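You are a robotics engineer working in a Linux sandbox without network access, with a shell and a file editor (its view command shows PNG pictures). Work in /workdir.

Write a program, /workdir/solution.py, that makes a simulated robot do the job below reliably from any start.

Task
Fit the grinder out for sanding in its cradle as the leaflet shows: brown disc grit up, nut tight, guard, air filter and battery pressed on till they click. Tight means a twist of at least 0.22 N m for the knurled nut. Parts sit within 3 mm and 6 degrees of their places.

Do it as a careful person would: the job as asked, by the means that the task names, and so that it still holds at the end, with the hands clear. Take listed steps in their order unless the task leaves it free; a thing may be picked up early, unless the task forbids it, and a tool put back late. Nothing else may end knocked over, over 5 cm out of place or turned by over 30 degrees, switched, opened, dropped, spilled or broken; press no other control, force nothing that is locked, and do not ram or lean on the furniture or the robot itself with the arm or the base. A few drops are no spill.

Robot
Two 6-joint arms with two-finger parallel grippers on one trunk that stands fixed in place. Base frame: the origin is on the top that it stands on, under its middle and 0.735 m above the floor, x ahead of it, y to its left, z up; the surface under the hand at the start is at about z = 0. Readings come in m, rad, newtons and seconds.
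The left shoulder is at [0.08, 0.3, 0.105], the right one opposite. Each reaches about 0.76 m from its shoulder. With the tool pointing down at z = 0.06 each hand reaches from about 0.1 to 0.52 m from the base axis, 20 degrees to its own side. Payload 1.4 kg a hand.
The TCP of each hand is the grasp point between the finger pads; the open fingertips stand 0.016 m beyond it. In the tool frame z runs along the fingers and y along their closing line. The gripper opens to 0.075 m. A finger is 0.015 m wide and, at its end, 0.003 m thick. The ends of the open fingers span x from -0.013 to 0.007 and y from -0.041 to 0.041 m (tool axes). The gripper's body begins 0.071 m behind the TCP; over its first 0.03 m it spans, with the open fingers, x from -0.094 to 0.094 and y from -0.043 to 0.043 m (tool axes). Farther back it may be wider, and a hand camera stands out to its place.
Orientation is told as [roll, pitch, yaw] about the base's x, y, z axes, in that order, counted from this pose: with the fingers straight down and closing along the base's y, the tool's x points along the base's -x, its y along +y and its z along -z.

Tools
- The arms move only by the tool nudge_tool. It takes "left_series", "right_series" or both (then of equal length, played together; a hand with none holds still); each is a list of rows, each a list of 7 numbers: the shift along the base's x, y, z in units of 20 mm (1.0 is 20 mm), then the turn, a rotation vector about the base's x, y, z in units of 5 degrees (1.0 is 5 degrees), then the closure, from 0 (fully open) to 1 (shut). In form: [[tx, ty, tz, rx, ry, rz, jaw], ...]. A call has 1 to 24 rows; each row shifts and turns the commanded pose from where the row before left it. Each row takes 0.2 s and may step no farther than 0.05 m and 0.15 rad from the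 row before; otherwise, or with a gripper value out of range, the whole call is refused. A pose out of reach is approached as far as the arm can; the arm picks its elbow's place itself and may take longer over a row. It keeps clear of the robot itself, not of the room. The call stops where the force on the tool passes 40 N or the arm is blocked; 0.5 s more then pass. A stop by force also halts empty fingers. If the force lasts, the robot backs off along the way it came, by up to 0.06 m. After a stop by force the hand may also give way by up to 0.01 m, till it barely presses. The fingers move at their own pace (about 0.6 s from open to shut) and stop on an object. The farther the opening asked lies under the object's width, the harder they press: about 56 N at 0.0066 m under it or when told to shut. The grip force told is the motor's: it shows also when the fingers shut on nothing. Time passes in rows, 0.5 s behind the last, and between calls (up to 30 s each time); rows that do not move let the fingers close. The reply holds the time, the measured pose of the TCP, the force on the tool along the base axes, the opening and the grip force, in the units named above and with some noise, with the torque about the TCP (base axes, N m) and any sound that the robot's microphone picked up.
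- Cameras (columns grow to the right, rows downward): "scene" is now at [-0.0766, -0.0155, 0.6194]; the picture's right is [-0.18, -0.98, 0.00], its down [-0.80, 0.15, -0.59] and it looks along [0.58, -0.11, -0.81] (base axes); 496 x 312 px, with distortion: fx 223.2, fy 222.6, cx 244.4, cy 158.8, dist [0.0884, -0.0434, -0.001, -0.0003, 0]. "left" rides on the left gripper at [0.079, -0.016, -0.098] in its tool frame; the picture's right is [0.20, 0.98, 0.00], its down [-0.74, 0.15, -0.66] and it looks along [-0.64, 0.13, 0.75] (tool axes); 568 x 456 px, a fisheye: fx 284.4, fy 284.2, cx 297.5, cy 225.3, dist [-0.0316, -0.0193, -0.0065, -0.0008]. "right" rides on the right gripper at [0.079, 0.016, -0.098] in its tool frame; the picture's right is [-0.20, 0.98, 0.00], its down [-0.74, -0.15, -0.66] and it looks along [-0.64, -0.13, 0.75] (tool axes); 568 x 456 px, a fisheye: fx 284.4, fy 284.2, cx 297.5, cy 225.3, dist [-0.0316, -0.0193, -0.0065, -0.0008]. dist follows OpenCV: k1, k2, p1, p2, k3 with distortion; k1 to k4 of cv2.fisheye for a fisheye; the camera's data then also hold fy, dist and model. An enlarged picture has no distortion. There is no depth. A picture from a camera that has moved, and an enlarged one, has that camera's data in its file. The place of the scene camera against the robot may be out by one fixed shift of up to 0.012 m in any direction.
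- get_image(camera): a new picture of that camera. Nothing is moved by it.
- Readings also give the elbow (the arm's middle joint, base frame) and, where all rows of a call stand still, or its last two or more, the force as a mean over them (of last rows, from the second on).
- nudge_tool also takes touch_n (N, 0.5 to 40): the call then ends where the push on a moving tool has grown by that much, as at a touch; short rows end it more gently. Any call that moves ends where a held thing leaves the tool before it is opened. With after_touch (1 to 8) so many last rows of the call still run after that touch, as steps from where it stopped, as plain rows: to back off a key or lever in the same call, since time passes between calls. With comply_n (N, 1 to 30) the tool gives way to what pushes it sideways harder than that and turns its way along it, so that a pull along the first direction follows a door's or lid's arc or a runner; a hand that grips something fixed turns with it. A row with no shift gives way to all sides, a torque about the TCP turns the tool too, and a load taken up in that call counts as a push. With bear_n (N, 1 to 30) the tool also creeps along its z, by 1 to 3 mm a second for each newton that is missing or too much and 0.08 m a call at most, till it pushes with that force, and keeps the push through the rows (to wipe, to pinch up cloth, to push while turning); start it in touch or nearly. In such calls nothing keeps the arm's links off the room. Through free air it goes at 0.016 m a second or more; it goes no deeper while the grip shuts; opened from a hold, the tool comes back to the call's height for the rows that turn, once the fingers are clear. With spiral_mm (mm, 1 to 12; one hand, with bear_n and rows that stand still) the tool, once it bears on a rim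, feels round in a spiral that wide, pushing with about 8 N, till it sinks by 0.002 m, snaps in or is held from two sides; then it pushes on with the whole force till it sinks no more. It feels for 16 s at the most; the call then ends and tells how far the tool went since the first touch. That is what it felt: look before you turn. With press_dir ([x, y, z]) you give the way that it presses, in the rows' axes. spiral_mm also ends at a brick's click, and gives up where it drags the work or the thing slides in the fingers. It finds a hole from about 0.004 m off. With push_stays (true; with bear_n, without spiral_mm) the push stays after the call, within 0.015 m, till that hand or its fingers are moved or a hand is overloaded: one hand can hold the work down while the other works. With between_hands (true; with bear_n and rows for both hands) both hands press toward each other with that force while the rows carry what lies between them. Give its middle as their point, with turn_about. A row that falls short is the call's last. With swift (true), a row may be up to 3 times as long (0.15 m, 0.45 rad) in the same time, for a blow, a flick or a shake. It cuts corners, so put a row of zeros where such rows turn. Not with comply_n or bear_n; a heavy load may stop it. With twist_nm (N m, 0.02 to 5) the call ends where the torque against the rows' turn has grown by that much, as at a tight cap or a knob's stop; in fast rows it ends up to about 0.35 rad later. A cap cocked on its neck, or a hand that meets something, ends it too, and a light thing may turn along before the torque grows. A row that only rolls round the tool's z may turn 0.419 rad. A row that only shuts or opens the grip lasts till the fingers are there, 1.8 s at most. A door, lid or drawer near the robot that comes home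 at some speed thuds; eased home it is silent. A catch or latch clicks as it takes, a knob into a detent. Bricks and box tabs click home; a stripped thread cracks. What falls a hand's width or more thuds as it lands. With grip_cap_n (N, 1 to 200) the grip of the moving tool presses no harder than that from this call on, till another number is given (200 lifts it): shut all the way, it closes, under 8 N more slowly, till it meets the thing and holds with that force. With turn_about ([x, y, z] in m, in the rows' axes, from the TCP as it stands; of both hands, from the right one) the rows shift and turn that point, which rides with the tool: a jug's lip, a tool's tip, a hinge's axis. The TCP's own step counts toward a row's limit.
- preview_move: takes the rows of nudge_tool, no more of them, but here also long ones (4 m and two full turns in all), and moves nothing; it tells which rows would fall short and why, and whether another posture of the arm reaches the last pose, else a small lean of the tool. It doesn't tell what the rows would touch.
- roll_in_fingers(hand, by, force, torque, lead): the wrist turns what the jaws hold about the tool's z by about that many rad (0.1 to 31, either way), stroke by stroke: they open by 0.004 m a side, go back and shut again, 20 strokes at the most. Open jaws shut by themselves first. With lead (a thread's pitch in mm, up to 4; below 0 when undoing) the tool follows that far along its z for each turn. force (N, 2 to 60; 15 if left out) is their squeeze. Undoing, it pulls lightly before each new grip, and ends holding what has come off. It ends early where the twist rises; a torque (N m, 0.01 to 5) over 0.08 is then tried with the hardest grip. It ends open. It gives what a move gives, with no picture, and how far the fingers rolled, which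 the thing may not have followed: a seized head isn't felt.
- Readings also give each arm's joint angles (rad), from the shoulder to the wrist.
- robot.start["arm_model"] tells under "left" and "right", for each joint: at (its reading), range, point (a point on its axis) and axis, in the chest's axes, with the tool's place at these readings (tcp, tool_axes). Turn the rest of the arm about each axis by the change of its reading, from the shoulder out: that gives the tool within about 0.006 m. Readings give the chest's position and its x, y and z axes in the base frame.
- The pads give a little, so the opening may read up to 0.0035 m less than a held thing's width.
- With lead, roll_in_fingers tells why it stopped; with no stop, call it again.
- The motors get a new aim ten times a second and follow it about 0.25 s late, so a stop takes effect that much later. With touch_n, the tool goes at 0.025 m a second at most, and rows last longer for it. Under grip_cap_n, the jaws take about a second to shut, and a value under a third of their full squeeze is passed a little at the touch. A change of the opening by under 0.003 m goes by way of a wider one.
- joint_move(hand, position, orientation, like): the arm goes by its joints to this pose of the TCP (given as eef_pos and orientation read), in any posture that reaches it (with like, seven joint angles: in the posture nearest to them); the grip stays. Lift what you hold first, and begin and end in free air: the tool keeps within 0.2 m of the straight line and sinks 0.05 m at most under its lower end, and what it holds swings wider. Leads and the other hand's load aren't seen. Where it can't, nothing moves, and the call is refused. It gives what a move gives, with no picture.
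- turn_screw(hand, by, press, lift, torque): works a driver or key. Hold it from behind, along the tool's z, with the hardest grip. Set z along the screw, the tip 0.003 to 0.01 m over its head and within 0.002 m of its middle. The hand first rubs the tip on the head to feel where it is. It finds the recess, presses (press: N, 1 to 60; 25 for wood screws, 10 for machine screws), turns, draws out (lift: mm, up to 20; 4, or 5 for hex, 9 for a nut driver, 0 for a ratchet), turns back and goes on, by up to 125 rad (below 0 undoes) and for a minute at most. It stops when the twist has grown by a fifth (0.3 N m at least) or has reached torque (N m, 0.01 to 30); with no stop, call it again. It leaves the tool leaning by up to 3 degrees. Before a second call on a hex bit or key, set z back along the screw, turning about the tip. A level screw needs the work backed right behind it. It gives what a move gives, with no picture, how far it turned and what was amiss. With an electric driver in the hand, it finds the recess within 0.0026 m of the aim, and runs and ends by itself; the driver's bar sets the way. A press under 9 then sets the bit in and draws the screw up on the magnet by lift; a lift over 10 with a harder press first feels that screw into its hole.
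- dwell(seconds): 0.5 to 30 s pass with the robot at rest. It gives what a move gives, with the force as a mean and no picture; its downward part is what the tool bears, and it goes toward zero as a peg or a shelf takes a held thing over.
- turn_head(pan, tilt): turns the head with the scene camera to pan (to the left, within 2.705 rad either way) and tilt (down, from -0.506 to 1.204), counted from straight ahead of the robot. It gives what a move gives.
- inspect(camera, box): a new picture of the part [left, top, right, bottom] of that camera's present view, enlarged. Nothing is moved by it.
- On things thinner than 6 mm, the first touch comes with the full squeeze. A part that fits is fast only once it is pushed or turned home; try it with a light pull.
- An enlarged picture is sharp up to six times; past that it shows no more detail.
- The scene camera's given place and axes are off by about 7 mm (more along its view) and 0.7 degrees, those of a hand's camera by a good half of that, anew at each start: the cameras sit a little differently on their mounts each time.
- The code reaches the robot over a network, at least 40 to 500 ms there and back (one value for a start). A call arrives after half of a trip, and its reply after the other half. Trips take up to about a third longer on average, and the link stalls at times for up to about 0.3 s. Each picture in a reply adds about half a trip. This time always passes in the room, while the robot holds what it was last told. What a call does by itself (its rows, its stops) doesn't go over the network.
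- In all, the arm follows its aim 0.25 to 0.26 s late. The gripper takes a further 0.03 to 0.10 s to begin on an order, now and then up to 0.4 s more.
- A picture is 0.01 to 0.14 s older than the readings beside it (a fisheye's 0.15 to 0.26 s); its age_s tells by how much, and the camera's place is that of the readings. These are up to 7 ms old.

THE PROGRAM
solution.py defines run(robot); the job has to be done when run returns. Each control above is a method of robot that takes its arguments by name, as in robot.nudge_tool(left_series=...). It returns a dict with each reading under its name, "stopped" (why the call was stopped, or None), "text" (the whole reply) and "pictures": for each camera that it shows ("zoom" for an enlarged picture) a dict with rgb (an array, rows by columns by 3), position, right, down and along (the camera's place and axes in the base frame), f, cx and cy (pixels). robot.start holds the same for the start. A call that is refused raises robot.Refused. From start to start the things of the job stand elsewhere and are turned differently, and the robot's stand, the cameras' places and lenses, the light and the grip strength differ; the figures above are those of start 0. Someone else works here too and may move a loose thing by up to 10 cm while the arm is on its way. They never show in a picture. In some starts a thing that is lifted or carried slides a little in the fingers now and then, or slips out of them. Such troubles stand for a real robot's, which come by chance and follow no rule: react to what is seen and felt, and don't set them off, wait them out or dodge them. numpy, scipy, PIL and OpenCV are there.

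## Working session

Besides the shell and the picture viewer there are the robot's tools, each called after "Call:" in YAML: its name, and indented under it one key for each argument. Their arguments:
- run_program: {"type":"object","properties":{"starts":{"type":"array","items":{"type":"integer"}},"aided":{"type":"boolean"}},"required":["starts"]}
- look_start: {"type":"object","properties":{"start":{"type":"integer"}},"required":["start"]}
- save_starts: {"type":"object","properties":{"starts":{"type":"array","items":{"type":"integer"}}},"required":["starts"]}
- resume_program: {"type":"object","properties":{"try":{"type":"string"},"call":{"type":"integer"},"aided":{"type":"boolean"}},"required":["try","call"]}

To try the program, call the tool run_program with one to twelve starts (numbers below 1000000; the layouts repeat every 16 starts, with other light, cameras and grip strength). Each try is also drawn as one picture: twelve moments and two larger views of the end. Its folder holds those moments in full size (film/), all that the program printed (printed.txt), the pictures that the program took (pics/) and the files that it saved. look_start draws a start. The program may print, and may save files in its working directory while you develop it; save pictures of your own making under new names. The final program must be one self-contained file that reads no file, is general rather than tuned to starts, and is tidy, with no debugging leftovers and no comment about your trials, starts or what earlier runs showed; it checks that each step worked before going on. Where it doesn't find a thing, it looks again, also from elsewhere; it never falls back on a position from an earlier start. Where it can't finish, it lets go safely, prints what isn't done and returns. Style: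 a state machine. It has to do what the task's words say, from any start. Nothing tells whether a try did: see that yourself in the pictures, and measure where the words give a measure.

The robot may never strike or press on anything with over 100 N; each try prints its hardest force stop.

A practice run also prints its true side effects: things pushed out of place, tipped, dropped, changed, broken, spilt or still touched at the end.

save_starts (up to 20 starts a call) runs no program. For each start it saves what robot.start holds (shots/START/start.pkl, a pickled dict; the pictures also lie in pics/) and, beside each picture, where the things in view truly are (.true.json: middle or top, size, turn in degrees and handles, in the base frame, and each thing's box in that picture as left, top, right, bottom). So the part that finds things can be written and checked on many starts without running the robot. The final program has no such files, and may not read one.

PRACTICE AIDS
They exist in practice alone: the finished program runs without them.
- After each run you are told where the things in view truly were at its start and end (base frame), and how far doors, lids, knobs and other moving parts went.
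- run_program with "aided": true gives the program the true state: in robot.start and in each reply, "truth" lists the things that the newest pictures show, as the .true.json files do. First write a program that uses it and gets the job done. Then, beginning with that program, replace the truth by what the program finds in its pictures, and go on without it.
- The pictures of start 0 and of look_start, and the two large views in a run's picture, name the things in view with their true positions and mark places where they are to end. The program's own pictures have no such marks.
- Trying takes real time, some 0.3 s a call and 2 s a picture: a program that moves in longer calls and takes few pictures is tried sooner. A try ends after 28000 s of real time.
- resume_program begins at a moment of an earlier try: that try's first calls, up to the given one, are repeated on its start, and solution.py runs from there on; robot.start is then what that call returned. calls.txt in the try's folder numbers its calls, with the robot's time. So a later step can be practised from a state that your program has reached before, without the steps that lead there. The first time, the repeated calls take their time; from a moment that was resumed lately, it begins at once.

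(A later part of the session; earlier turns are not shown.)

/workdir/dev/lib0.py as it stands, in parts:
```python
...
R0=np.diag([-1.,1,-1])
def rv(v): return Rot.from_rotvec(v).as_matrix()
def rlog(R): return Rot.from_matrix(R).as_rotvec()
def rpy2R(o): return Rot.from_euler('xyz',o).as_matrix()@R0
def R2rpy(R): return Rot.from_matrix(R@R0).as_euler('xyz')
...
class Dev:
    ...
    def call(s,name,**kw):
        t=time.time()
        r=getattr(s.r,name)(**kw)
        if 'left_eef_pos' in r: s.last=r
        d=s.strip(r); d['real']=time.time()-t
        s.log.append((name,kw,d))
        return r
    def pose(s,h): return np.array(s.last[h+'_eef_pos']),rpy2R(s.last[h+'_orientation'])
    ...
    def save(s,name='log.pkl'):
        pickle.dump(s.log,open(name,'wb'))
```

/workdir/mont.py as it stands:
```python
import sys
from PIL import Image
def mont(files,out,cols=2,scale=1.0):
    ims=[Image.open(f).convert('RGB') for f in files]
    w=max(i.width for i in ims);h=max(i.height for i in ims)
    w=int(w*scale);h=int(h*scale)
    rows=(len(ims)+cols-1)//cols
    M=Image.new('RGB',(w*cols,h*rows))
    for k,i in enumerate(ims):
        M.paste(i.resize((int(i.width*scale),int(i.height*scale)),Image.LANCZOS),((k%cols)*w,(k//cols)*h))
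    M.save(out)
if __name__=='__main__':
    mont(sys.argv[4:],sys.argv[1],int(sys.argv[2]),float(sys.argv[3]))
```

View /tmp/a.png

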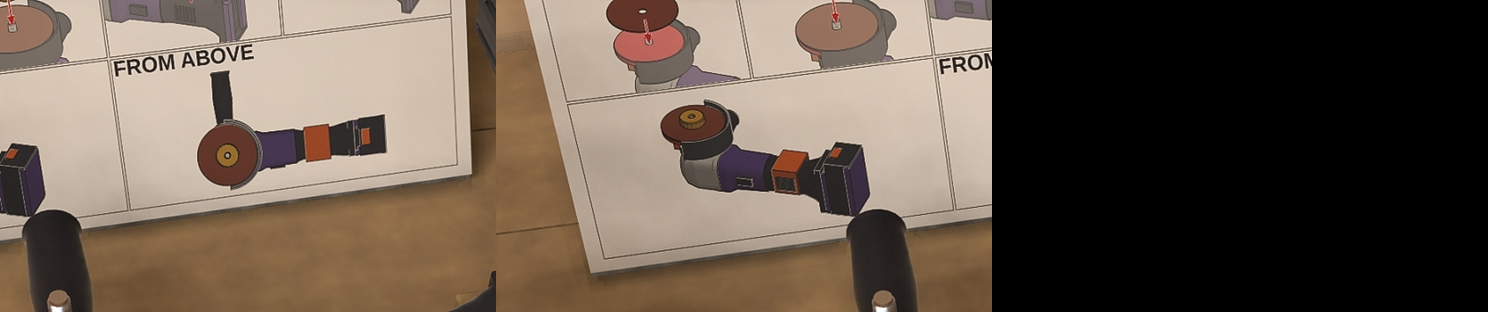

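```bash
cd /workdir
cat > dev/kin0.py <<'E'
import pickle,numpy as np,sys
sys.path.insert(0,'/workdir/dev')
from lib0 import *
for st in [0,14]:
  s=pickle.load(open(f'/workdir/shots/{st}/start.pkl','rb'))
  for h in ['left','right']:
    m=s['arm_model'][h]
    at=np.array(m['at']);P=np.array(m['point']);A=np.array(m['axis']);tcp=np.array(m['tcp']);T=np.array(m['tool_axes']).T
    # bring to the pose q=(0,0,0,pi/2,0,pi/2,0)
    q=np.array([0,0,0,np.pi/2,0,np.pi/2,0])
    Rm=np.eye(3);t=np.zeros(3)
    print(h)
    for j in range(7):
        if j==2: continue
        a=Rm@A[j]; a/=np.linalg.norm(a); p=Rm@P[j]+t
        print(j,p.round(4),a.round(4))
        Rj=rv(a*(q[j]-at[j])); Rm=Rj@Rm; t=Rj@(t-p)+p
    print((Rm@tcp+t).round(4),(Rm@T).round(4).tolist())
E
python3 dev/kin0.py
```

```text
left
0 [ 0.06    0.3    -0.0409] [ 0.  0. -1.]
1 [0.08   0.2999 0.    ] [1.e-04 1.e+00 0.e+00]
3 [0.08   0.2999 0.264 ] [1.e-04 1.e+00 0.e+00]
4 [0.325  0.2999 0.3241] [1.e-04 1.e+00 0.e+00]
5 [0.3991 0.3    0.3636] [-0.  0.  1.]
6 [0.4343 0.3    0.324 ] [-1.e+00  1.e-04  1.e-04]
[0.5654 0.2999 0.28  ] [[0.0, 0.0002, 1.0], [0.0001, 1.0, -0.0001], [-1.0, 0.0, -0.0001]]
right
0 [ 0.06   -0.3    -0.0409] [0. 0. 1.]
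1 [ 0.08 -0.3   0.  ] [0. 1. 0.]
3 [ 0.0799 -0.3     0.264 ] [0. 1. 0.]
4 [ 0.325 -0.3    0.324] [0. 1. 0.]
5 [ 0.399  -0.3     0.3634] [ 2.e-04 -0.e+00 -1.e+00]
6 [ 0.4342 -0.3     0.324 ] [ 1.e+00 -1.e-04  1.e-04]
[ 0.5653 -0.3     0.28  ] [[0.0001, 0.0, 1.0], [0.0, 1.0, -0.0001], [-1.0, -0.0, 0.0001]]
left
0 [ 0.06    0.3    -0.0409] [ 0.  0. -1.]
1 [0.08 0.3  0.  ] [-0.  1.  0.]
3 [0.08   0.2999 0.264 ] [-0.  1.  0.]
4 [0.325  0.2999 0.324 ] [-0.  1.  0.]
5 [0.399  0.3    0.3636] [-0. -0.  1.]
6 [0.4343 0.3    0.3241] [-1.e+00 -1.e-04 -0.e+00]
[0.5653 0.3    0.2801] [[0.0, -0.0001, 1.0], [-0.0001, 1.0, 0.0001], [-1.0, -0.0, 0.0]]
right
0 [ 0.06   -0.3    -0.0409] [0. 0. 1.]
1 [ 0.08 -0.3   0.  ] [1.e-04 1.e+00 0.e+00]
3 [ 0.08  -0.3    0.264] [ 1.e-04  1.e+00 -0.e+00]
4 [ 0.3249 -0.3     0.324 ] [ 1.e-04  1.e+00 -0.e+00]
5 [ 0.3989 -0.2999  0.3635] [ 1.e-04 -0.e+00 -1.e+00]
6 [ 0.4342 -0.3     0.3241] [1. 0. 0.]
[ 0.5652 -0.3     0.28  ] [[-0.0001, 0.0001, 1.0], [-0.0, 1.0, 0.0], [-1.0, -0.0001, 0.0]]
```

```bash
cd /workdir; cat > dev/kin.py <<'E'
SIDE={'left':1.,'right':-1.}
RH=np.array([[0,0,1.],[0,1,0],[-1,0,0]])
LO=np.array([-2.58309,-1.53589,0.03491,-1.53589,0.03491,-2.05949]);HI=np.array([3.01942,2.05949,3.05433,1.53589,3.10669,2.05949])
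def rx(a): c,s=np.cos(a),np.sin(a); return np.array([[1,0,0],[0,c,-s],[0,s,c]])
def ry(a): c,s=np.cos(a),np.sin(a); return np.array([[c,0,s],[0,1,0],[-s,0,c]])
def rz(a): c,s=np.cos(a),np.sin(a); return np.array([[c,-s,0],[s,c,0],[0,0,1]])
def chain(h,q):
    s=SIDE[h]
    A=rz(-s*q[0]); p1=np.array([0.06,0.3*s,0.105]); p2=p1+A@[0.02,0,0]
    B=A@ry(q[1]); p3=p2+B@[0,0,0.264]
    C=B@ry(q[2]-np.pi/2); p4=p3+C@[0.245,0,0.06]
    D=C@ry(q[3]); p5=p4+D@[0.074,0,0]
    E=D@rz(s*(q[4]-np.pi/2)); F=E@rx(-s*q[5]); tcp=p5+F@[0.1663,0,-0.044]
    return np.array([p1,p2,p3,p4,p5,p5]),np.array([[0,0,-s],A[:,1],A[:,1],A[:,1],s*D[:,2],-s*E[:,0]]),tcp,F@RH
def fk(h,q): return chain(h,q)[2:]
def jac(h,q):
    P,A,t,R=chain(h,q); return np.vstack([np.cross(A,t-P).T,A.T])
def wrap(a): return (a+np.pi)%(2*np.pi)-np.pi
def ik(h,p,R):
    s=SIDE[h]; F=R@RH.T; w=np.asarray(p)-F@[0.1663,0,-0.044]-[0.06,0.3*s,0.105]
    a1=np.arctan2(w[1],w[0]); G=rz(-a1)@F
    a5=np.arcsin(np.clip(G[1,0],-1,1)); ph=np.arctan2(-G[2,0],G[0,0])
    if ph<-np.pi/2: ph+=2*np.pi
    H=(ry(ph)@rz(a5)).T@G; a6=np.arctan2(H[2,1],H[1,1])
    u=np.hypot(w[0],w[1])-0.02-0.074*np.cos(ph); v=w[2]+0.074*np.sin(ph)
    L2=np.hypot(0.245,0.06); d=np.hypot(u,v); c=(d*d-0.264**2-L2**2)/(2*0.264*L2)
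    if abs(c)>1: return None
    e=np.arccos(c); q2=np.arctan2(u,v)-np.arctan2(L2*np.sin(e),0.264+L2*c); q3=e+np.arctan2(0.06,0.245)
    return np.array([-s*a1,q2,q3,ph+np.pi/2-q2-q3,s*a5+np.pi/2,-s*a6])
def margin(q): return -9 if q is None else min((q-LO).min(),(HI-q).min())
def tool(az,tilt,roll=0):
    """fingers point toward heading az, tilt from straight down"""
    return rz(az)@ry(-tilt)@R0@rz(roll)
def q6(r,h): return np.array(r[h+'_joint angles'])[[0,1,3,4,5,6]]
E
cat > /tmp/t.py <<'E'
exec(open('/workdir/dev/lib0.py').read());exec(open('/workdir/dev/kin.py').read())
np.set_printoptions(precision=4,suppress=True,linewidth=160)
L=pickle.load(open('/workdir/runs/003_start0/log.pkl','rb'))
for n,k,d in [L[0],L[3],L[20],L[-2]]:
  for h in SIDE:
    q=q6(d,h); p,R=fk(h,q); print(p-d[h+'_eef_pos'],R2rpy(R)-d[h+'_orientation'],ik(h,d[h+'_eef_pos'],rpy2R(d[h+'_orientation']))-q)
for st in [14,15]:
    d=pickle.load(open(f'/workdir/shots/{st}/start.pkl','rb'));h='right'
    q=q6(d,h); p,R=fk(h,q); print(q,p-d[h+'_eef_pos'],R2rpy(R)-d[h+'_orientation'],ik(h,d[h+'_eef_pos'],rpy2R(d[h+'_orientation']))-q)
for n,k,d in L[-5:-2]:
    print(n,{c:p['rgb'].shape for c,p in d['pictures'].items()})
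# heading range for a tilted tool above the spindle
for h in SIDE:
  for ys in [-0.11,-0.01,0.09,0.14,0.19]:
    o=[]
    for tilt in [15,25,35,45,60,90]:
        ok=[az for az in range(-180,180,5) if all(margin(ik(h,[0.36,ys,z],tool(np.radians(az),np.radians(tilt))))>0.05 for z in(0.16,0.19))]
        o.append((tilt,(min(ok),max(ok),len(ok)*5) if ok else None))
    print(h,ys,o)
E
python3 /tmp/t.py; ls runs/003_start0/pics; cd runs/003_start0;python3 ../../mont.py /tmp/a.png 3 1.0 pics/03*.png
```

```text
[-0.0003 -0.0002  0.    ] [-0.0017  0.0006 -0.    ] [ 0.0003  0.0006 -0.001  -0.0002  0.0017  0.0003]
[ 0.0001  0.0002 -0.0001] [-0.0005  0.0017  0.001 ] [-0.0009 -0.0022  0.0024 -0.0018 -0.0005  0.0001]
[ 0.0003 -0.0003  0.    ] [-0.0001 -0.0014  0.    ] [-0.0007  0.0003 -0.      0.0012  0.0001 -0.0007]
[ 0.0001 -0.0001 -0.0001] [-0.0005  0.0017  0.001 ] [-0.0001 -0.0022  0.0024 -0.0018 -0.0005  0.0009]
[ 0.0001  0.0001 -0.0002] [0.0001 0.0005 0.001 ] [ 0.0004 -0.0011  0.0006 -0.0001 -0.0001 -0.0006]
[ 0.0001  0.     -0.0001] [-0.0005  0.0017  0.001 ] [-0.0004 -0.0022  0.0024 -0.0018 -0.0005  0.0006]
[ 0.0001 -0.0003 -0.0001] [-0.0008 -0.0014 -0.    ] [-0.0004  0.001  -0.0014  0.0019  0.0007 -0.0004]
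[ 0.0001  0.0001 -0.0001] [-0.0005  0.0017  0.001 ] [-0.0006 -0.0022  0.0024 -0.0018 -0.0005  0.0004]
[-1.082  0.394  1.384  1.367  1.571 -1.065] [0.     0.0003 0.0002] [ 0.0009 -0.0002  0.001 ] [-0.0003  0.0006 -0.0001 -0.0011  0.0006  0.0007]
[-1.089  0.391  1.386  1.363  1.583 -1.07 ] [-0.     -0.0001  0.0001] [-0.0023 -0.0011 -0.    ] [ 0.0001  0.002  -0.0023  0.0028 -0.0002  0.0001]
get_image {'left': (456, 568, 3)}
inspect {'zoom': (568, 568, 3)}
inspect {'zoom': (568, 568, 3)}
left -0.11 [(15, None), (25, None), (35, (-90, -15, 80)), (45, (-110, 0, 115)), (60, (-120, 10, 135)), (90, (-115, 10, 130))]
left -0.01 [(15, None), (25, (-95, 0, 100)), (35, (-105, 15, 125)), (45, (-110, 20, 135)), (60, (-115, 25, 145)), (90, (-105, 15, 125))]
left 0.09 [(15, (-80, 10, 95)), (25, (-100, 30, 135)), (35, (-105, 35, 145)), (45, (-105, 35, 145)), (60, (-105, 35, 145)), (90, (-90, 20, 115))]
left 0.14 [(15, (-80, 25, 110)), (25, (-95, 40, 140)), (35, (-100, 40, 145)), (45, (-100, 40, 145)), (60, (-95, 40, 140)), (90, (-80, 25, 110))]
left 0.19 [(15, (-80, 40, 125)), (25, (-90, 50, 145)), (35, (-90, 50, 145)), (45, (-90, 50, 145)), (60, (-90, 50, 145)), (90, (-70, 30, 105))]
right -0.11 [(15, (-15, 80, 100)), (25, (-35, 95, 135)), (35, (-35, 100, 140)), (45, (-40, 105, 150)), (60, (-35, 100, 140)), (90, (-20, 85, 110))]
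right -0.01 [(15, None), (25, (-10, 95, 110)), (35, (-20, 105, 130)), (45, (-25, 110, 140)), (60, (-25, 115, 145)), (90, (-15, 105, 125))]
right 0.09 [(15, None), (25, None), (35, (5, 100, 100)), (45, (-5, 110, 120)), (60, (-15, 120, 140)), (90, (-10, 115, 130))]
right 0.14 [(15, None), (25, None), (35, (45, 70, 30)), (45, (10, 100, 95)), (60, (-5, 115, 125)), (90, (-10, 120, 135))]
right 0.19 [(15, None), (25, None), (35, None), (45, (35, 80, 50)), (60, (10, 110, 105)), (90, (-5, 125, 135))]
000_left.json
000_left.png
000_right.json
000_right.png
000_scene.json
000_scene.png
001_zoom.json
001_zoom.png
002_zoom.json
002_zoom.png
038_left.json
038_left.png
039_zoom.json
039_zoom.png
040_zoom.json
040_zoom.png
```

View /tmp/a.png

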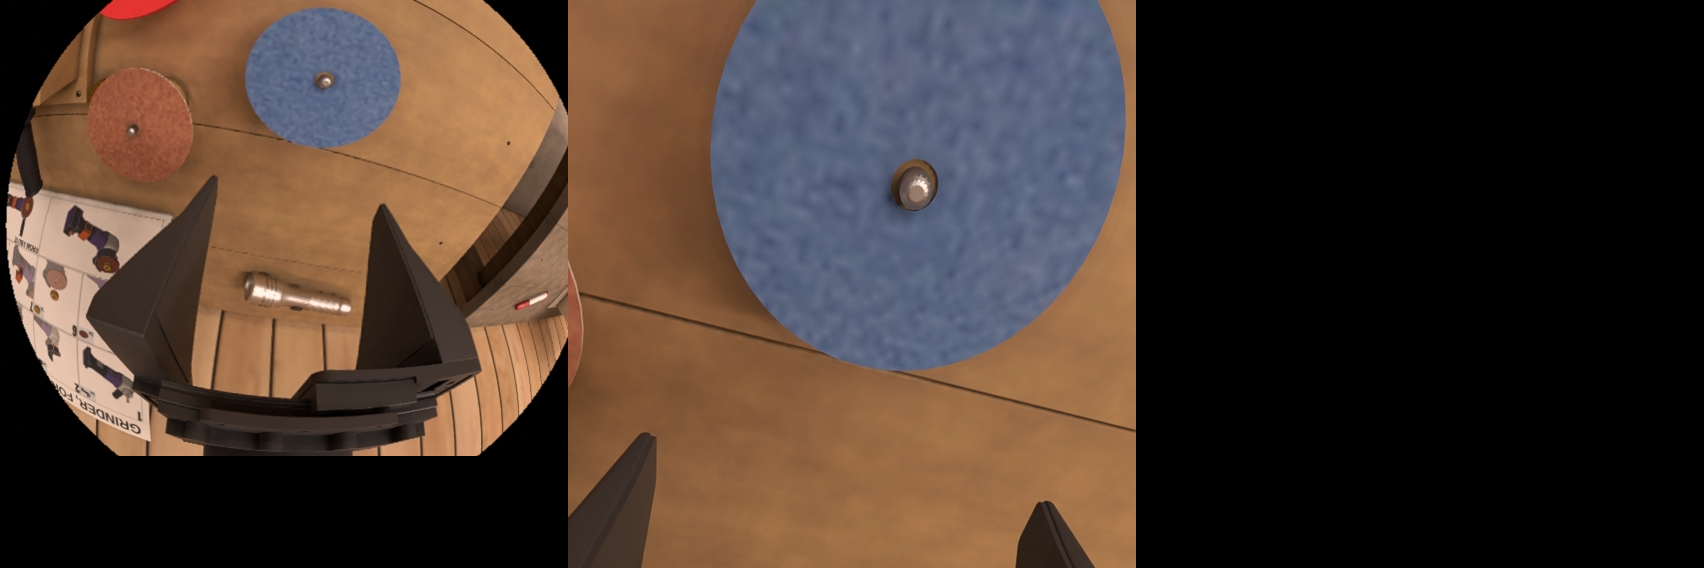

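```bash
cd /workdir; cat > dev/lib1.py <<'E'
CAM={'left':(np.array([0.079,-0.016,-0.098])),'right':np.array([0.079,0.016,-0.098])}
def project(pic,X):
    X=np.atleast_2d(X)-pic['position']; x=X@pic['right']; y=X@pic['down']; z=X@pic['along']
    f=pic['f']; fy=pic.get('fy',f); m=pic.get('model')
    if m=='fisheye':
        r=np.hypot(x,y)+1e-12; t=np.arctan2(r,z); k=pic['dist']; d=t*(1+k[0]*t**2+k[1]*t**4+k[2]*t**6+k[3]*t**8); a,b=x/r*d,y/r*d
    elif m=='radial':
        a,b=x/z,y/z; k=pic['dist']; r2=a*a+b*b; g=1+k[0]*r2+k[1]*r2*r2+k[4]*r2**3
        a,b=a*g+2*k[2]*a*b+k[3]*(r2+2*a*a),b*g+k[2]*(r2+2*b*b)+2*k[3]*a*b
    else: a,b=x/z,y/z
    return np.stack([f*a+pic['cx'],fy*b+pic['cy']],1)
class Dev2(Dev):
    def __init__(s,robot):
        super().__init__(robot)
        s.cmd={h:s.pose(h) for h in SIDE}
        s.fish={h:robot.start['pictures'][h] for h in SIDE} if 'left' in robot.start.get('pictures',{}) else {}
    def rows(s,h,poses):
        rows=[]; p0,Ra=s.cmd[h]
        for p,R in poses:
            rows.append([float(x) for x in [*((p-p0)/0.02),*(np.degrees(rlog(R@Ra.T))/5),s.jaw[h]]]); p0,Ra=p,R
        s.cmd[h]=(p0,Ra); return rows
    def play(s,h,poses,**kw):
        rows=s.rows(h,poses)
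        while rows:
            r=s.call('nudge_tool',**{h+'_series':rows[:24]},**kw); rows=rows[24:]
            if r['stopped']: print('STOP',r['stopped']); s.cmd[h]=s.pose(h); break
        for k in r:
            if 'reach' in k: print(k,r[k])
        return r
    def goq(s,h,q,**kw):
        q0=ik(h,*s.cmd[h]); d=q-q0
        n=int(max(1,np.ceil((np.abs(d)@[0.55,0.55,0.5,0.25,0.2,0.05])/0.05),np.ceil(np.abs(d).sum()/0.2),np.ceil(np.abs(d).max()/0.1)))
        while True:
            P=[fk(h,q0+d*k/n) for k in range(n+1)]
            if all(np.linalg.norm(a[0]-b[0])<0.045 and np.linalg.norm(rlog(a[1]@b[1].T))<0.14 for a,b in zip(P,P[1:])): break
            n+=1
        return s.play(h,P[1:],**kw)
    def line(s,h,p,R=None,step=0.03,**kw):
        p0,Ra=s.cmd[h]; R=Ra if R is None else R
        d=np.array(p)-p0; w=rlog(R@Ra.T)
        n=int(max(1,np.ceil(np.linalg.norm(d)/step),np.ceil(np.linalg.norm(w)/0.12)))
        return s.play(h,[(p0+d*k/n,rv(w*k/n)@Ra) for k in range(1,n+1)],**kw)
    def image(s,c):
        p=s.call('get_image',camera=c)['pictures'][c]; s.fish[c]=p; return p
    def zoom(s,c,X,rad):
        pic=s.fish[c]; u=project(pic,X)[0]; r=rad/np.linalg.norm(np.array(X)-pic['position'])*pic['f']
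        H,W=pic['rgb'].shape[:2]; ry_=r*(1 if c!='scene' else H/W)
        box=[int(max(0,u[0]-r)),int(max(0,u[1]-ry_)),int(min(W,u[0]+r)),int(min(H,u[1]+ry_))]
        return s.call('inspect',camera=c,box=box)['pictures']['zoom']
    def things(s): return {t['name']:t for t in s.r.start['truth']}
E
cat > dev/e2.py <<'E'
def run(robot):
    D=Dev2(robot); d=np.radians
    try:
        def via(h,q):
            p,R=D.cmd[h]; az=np.arctan2(p[1]-0.3*SIDE[h],p[0]-0.06)
            q0=ik(h,p,R); up=np.array([q0[0],-0.1,1.1,1.2,np.pi/2,0.])
            D.goq(h,up); up[0]=q[0]; D.goq(h,up); D.goq(h,q)
        def look(h,X,az,tilt,dist,rads,roll=0,far=False):
            R=tool(d(az),d(tilt),d(roll)); p=np.array(X)-R@[0.025,0,dist]; q=ik(h,p,R)
            if margin(q)<0.03: print('no',h,X,az,tilt,None if q is None else q.round(2)); return
            if far: via(h,q)
            else: D.goq(h,q)
            D.call('dwell',seconds=0.5)
            D.image(h); print(len(D.log)-1,h,X,az,tilt,p.round(3))
            for Y,r in rads: D.zoom(h,Y if Y is not None else X,r)
        home={h:np.array([SIDE[h]*-0.5,-0.1,1.1,1.2,np.pi/2,0.]) for h in SIDE}; home['right'][0]=-0.5
        for h in SIDE:
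            q=ik(h,*D.cmd[h]); up=home[h].copy(); up[0]=q[0]; D.goq(h,up); D.goq(h,home[h])
        D.call('turn_head',pan=0,tilt=0.95); D.image('scene')
        for X in [[0.36,0.09,0.11],[0.36,-0.02,0.08],[0.36,-0.12,0.08],[0.259,-0.251,0.027],[0.257,0.081,0.02],[0.512,-0.233,0.05],[0.28,0.24,0.06],[0.42,0.24,0.06]]:
            D.zoom('scene',X,0.115)
        S=[0.36,0.09,0.12]
        look('left',S,-90,35,0.13,[(None,0.07)],far=True)
        look('left',S,-40,25,0.12,[(None,0.07)])
        look('left',S,0,30,0.12,[(None,0.07)])
        look('left',S,-40,70,0.12,[(None,0.07)])
        look('left',[0.28,0.24,0.07],-30,15,0.08,[(None,0.07)])
        look('left',[0.257,0.081,0.02],-45,15,0.11,[(None,0.05)])
        look('left',[0.257,0.081,0.02],-90,25,0.13,[(None,0.05)])
        via('left',home['left'])
        F=[0.36,-0.12,0.07]
        look('right',F,90,30,0.12,[(None,0.07)],far=True)
        look('right',F,60,20,0.12,[(None,0.07)])
        look('right',F,10,20,0.12,[(None,0.07)])
        look('right',[0.36,-0.06,0.07],10,20,0.12,[(None,0.07)])
        look('right',[0.36,-0.0,0.09],40,30,0.14,[(None,0.12)])
        G=[0.259,-0.251,0.027]
        for az in(60,0,-60): look('right',G,az,5,0.11,[(None,0.075)])
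        look('right',G,0,35,0.11,[(None,0.075)])
        B=[0.512,-0.233,0.06]
        for az in(-40,10,60): look('right',B,az,35,0.13,[(None,0.075)])
    finally:
        D.save()
E
cat dev/lib0.py dev/kin.py dev/lib1.py dev/e2.py > solution.py
```

```text
(no output)
```

Call:
run_program:
  starts: [2]
  aided: true

```text
start 2: the program ran to its end; ended at 132 s after 93 calls; force stops 0; side effects: none; picture: runs/004_start2/film.png
truly, at the start (base frame, m): steel flange middle [0.266, -0.083, 0.004], turned -161.0 degrees; red backing pad middle [0.28, 0.24, 0.069], turned -90.0 degrees; brown sanding disc middle [0.42, 0.24, 0.061], turned -90.0 degrees; black guard middle [0.259, -0.251, 0.027], turned -76.0 degrees; knurled nut middle [0.465, 0.019, 0.007], turned 35.0 degrees; orange air filter middle [0.257, 0.081, 0.022], turned 110.0 degrees; battery pack middle [0.512, -0.233, 0.05], turned 68.0 degrees; blue sanding disc middle [0.36, 0.37, 0.061], turned -90.0 degrees; cordless grinder middle [0.411, -0.006, 0.096], turned -90.0 degrees; torch middle [0.67, 0.44, 0.022], turned -102.0 degrees; lid middle [0.67, -0.47, 0.153], turned -80.0 degrees; penetrating oil can middle [0.67, -0.47, 0.081], turned -80.0 degrees; leaflet middle [0.636, 0.059, 0.133], turned -85.0 degrees
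truly, at the end (base frame, m): steel flange middle [0.266, -0.083, 0.004], turned -161.0 degrees; red backing pad middle [0.28, 0.24, 0.069], turned -90.0 degrees; brown sanding disc middle [0.42, 0.24, 0.061], turned -90.0 degrees; black guard middle [0.259, -0.251, 0.027], turned -76.0 degrees; knurled nut middle [0.465, 0.019, 0.007], turned 35.0 degrees; orange air filter middle [0.257, 0.081, 0.022], turned 110.0 degrees; battery pack middle [0.512, -0.233, 0.05], turned 68.0 degrees; lid middle [0.67, -0.47, 0.153], turned -80.0 degrees; penetrating oil can middle [0.67, -0.47, 0.081], turned -80.0 degrees; blue sanding disc middle [0.36, 0.37, 0.061], turned -90.0 degrees; cordless grinder middle [0.411, -0.006, 0.096], turned -90.0 degrees; leaflet middle [0.636, 0.059, 0.133], turned -85.0 degrees
no left [0.36, 0.09, 0.12] -90 35 [ 0.31  0.2   1.15  1.58  0.99 -1.2 ]
17 left [0.36, 0.09, 0.12] -40 25 [0.339 0.108 0.239]
21 left [0.36, 0.09, 0.12] 0 30 [0.322 0.09  0.236]
26 left [0.36, 0.09, 0.12] -40 70 [0.28  0.157 0.185]
30 left [0.28, 0.24, 0.07] -30 15 [0.283 0.238 0.154]
34 left [0.257, 0.081, 0.02] -45 15 [0.254 0.084 0.133]
38 left [0.257, 0.081, 0.02] -90 25 [0.257 0.113 0.148]
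47 right [0.36, -0.12, 0.07] 90 30 [ 0.36  -0.158  0.186]
51 right [0.36, -0.12, 0.07] 60 20 [ 0.351 -0.135  0.191]
55 right [0.36, -0.12, 0.07] 10 20 [ 0.343 -0.123  0.191]
59 right [0.36, -0.06, 0.07] 10 20 [ 0.343 -0.063  0.191]
63 right [0.36, -0.0, 0.09] 40 30 [ 0.323 -0.031  0.224]
67 right [0.259, -0.251, 0.027] 60 5 [ 0.267 -0.238  0.139]
71 right [0.259, -0.251, 0.027] 0 5 [ 0.274 -0.251  0.139]
75 right [0.259, -0.251, 0.027] -60 5 [ 0.267 -0.264  0.139]
79 right [0.259, -0.251, 0.027] 0 35 [ 0.216 -0.251  0.131]
84 right [0.512, -0.233, 0.06] -40 35 [ 0.471 -0.198  0.181]
88 right [0.512, -0.233, 0.06] 10 35 [ 0.459 -0.242  0.181]
92 right [0.512, -0.233, 0.06] 60 35 [ 0.485 -0.28   0.181]
```

```bash
cd /workdir/runs/004_start2; ls pics/*.png | tr '\n' ' '; python3 ../../mont.py /tmp/a.png 3 1.2 pics/00[6-9]*.png pics/01[0-4]*.png; python3 ../../mont.py /tmp/b.png 4 0.85 pics/01[7-9]*.png pics/0[23]*.png
```

```text
pics/000_left.png pics/000_right.png pics/000_scene.png pics/007_scene.png pics/008_zoom.png pics/009_zoom.png pics/010_zoom.png pics/011_zoom.png pics/012_zoom.png pics/013_zoom.png pics/014_zoom.png pics/015_zoom.png pics/019_left.png pics/020_zoom.png pics/024_left.png pics/025_zoom.png pics/030_left.png pics/031_zoom.png pics/036_left.png pics/037_zoom.png pics/041_left.png pics/042_zoom.png pics/045_left.png pics/047_zoom.png pics/057_right.png pics/058_zoom.png pics/062_right.png pics/063_zoom.png pics/066_right.png pics/068_zoom.png pics/071_right.png pics/072_zoom.png pics/076_right.png pics/077_zoom.png pics/081_right.png pics/082_zoom.png pics/086_right.png pics/087_zoom.png pics/090_right.png pics/091_zoom.png pics/096_right.png pics/097_zoom.png pics/102_right.png pics/103_zoom.png pics/107_right.png pics/108_zoom.png pics/112_right.png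 pics/113_zoom.png 
```

View /tmp/a.png

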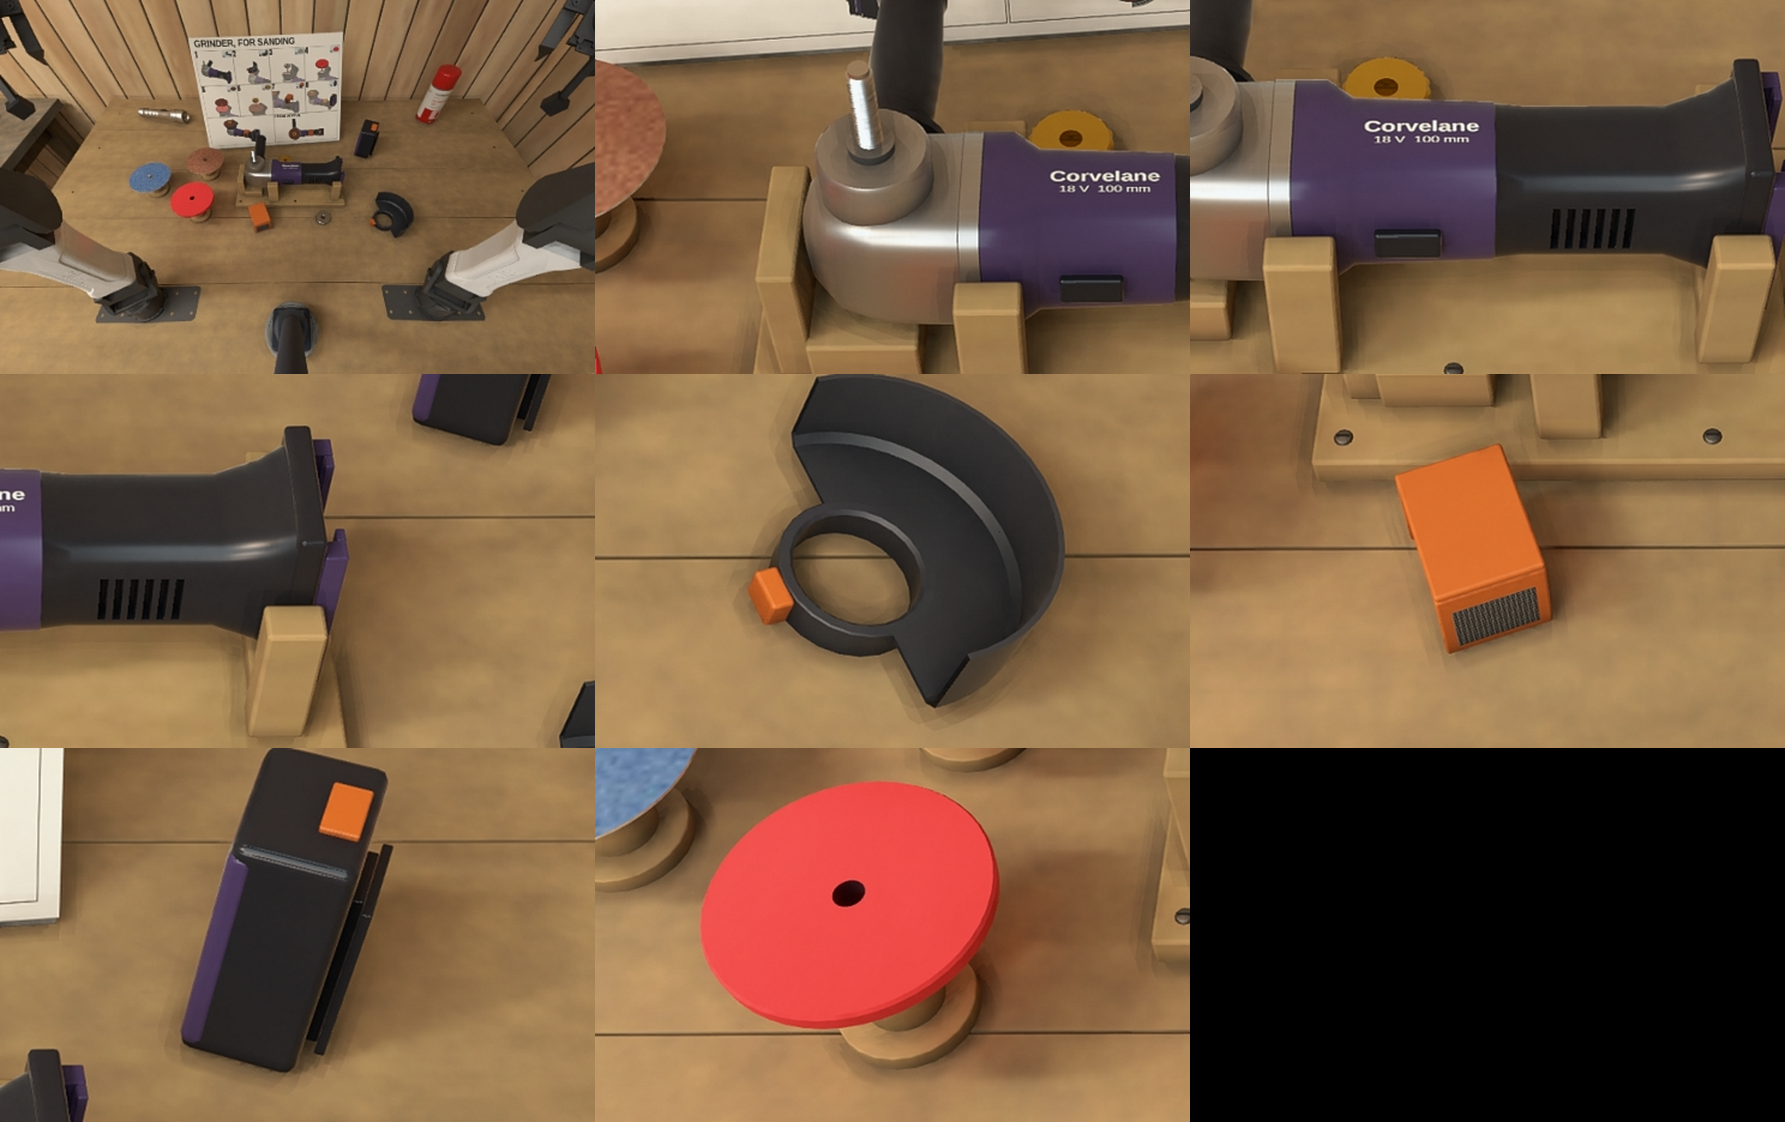

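View /tmp/b.png

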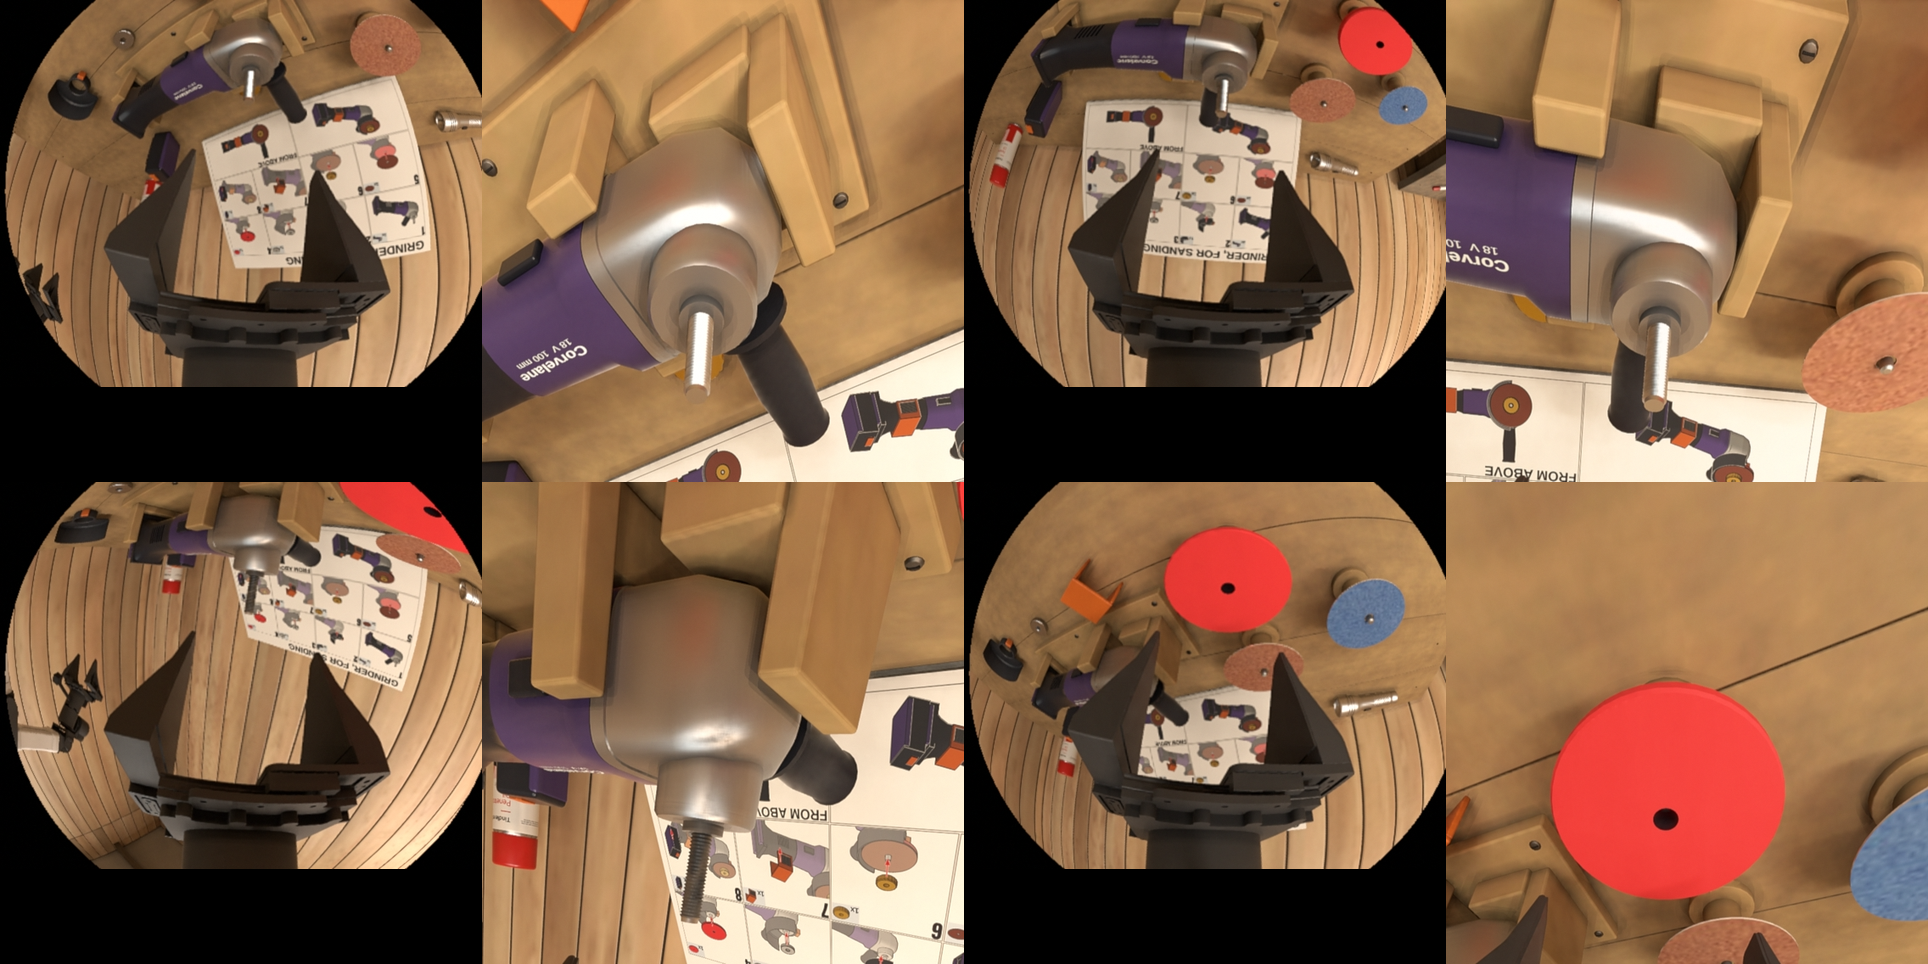

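```bash
cd /workdir/runs/004_start2; python3 ../../mont.py /tmp/a.png 4 0.8 pics/0[4-7]*zoom.png pics/057_right.png; python3 ../../mont.py /tmp/b.png 4 0.8 pics/0[89]*zoom.png pics/1*zoom.png pics/096_right.png
```

```text
(no output)
```

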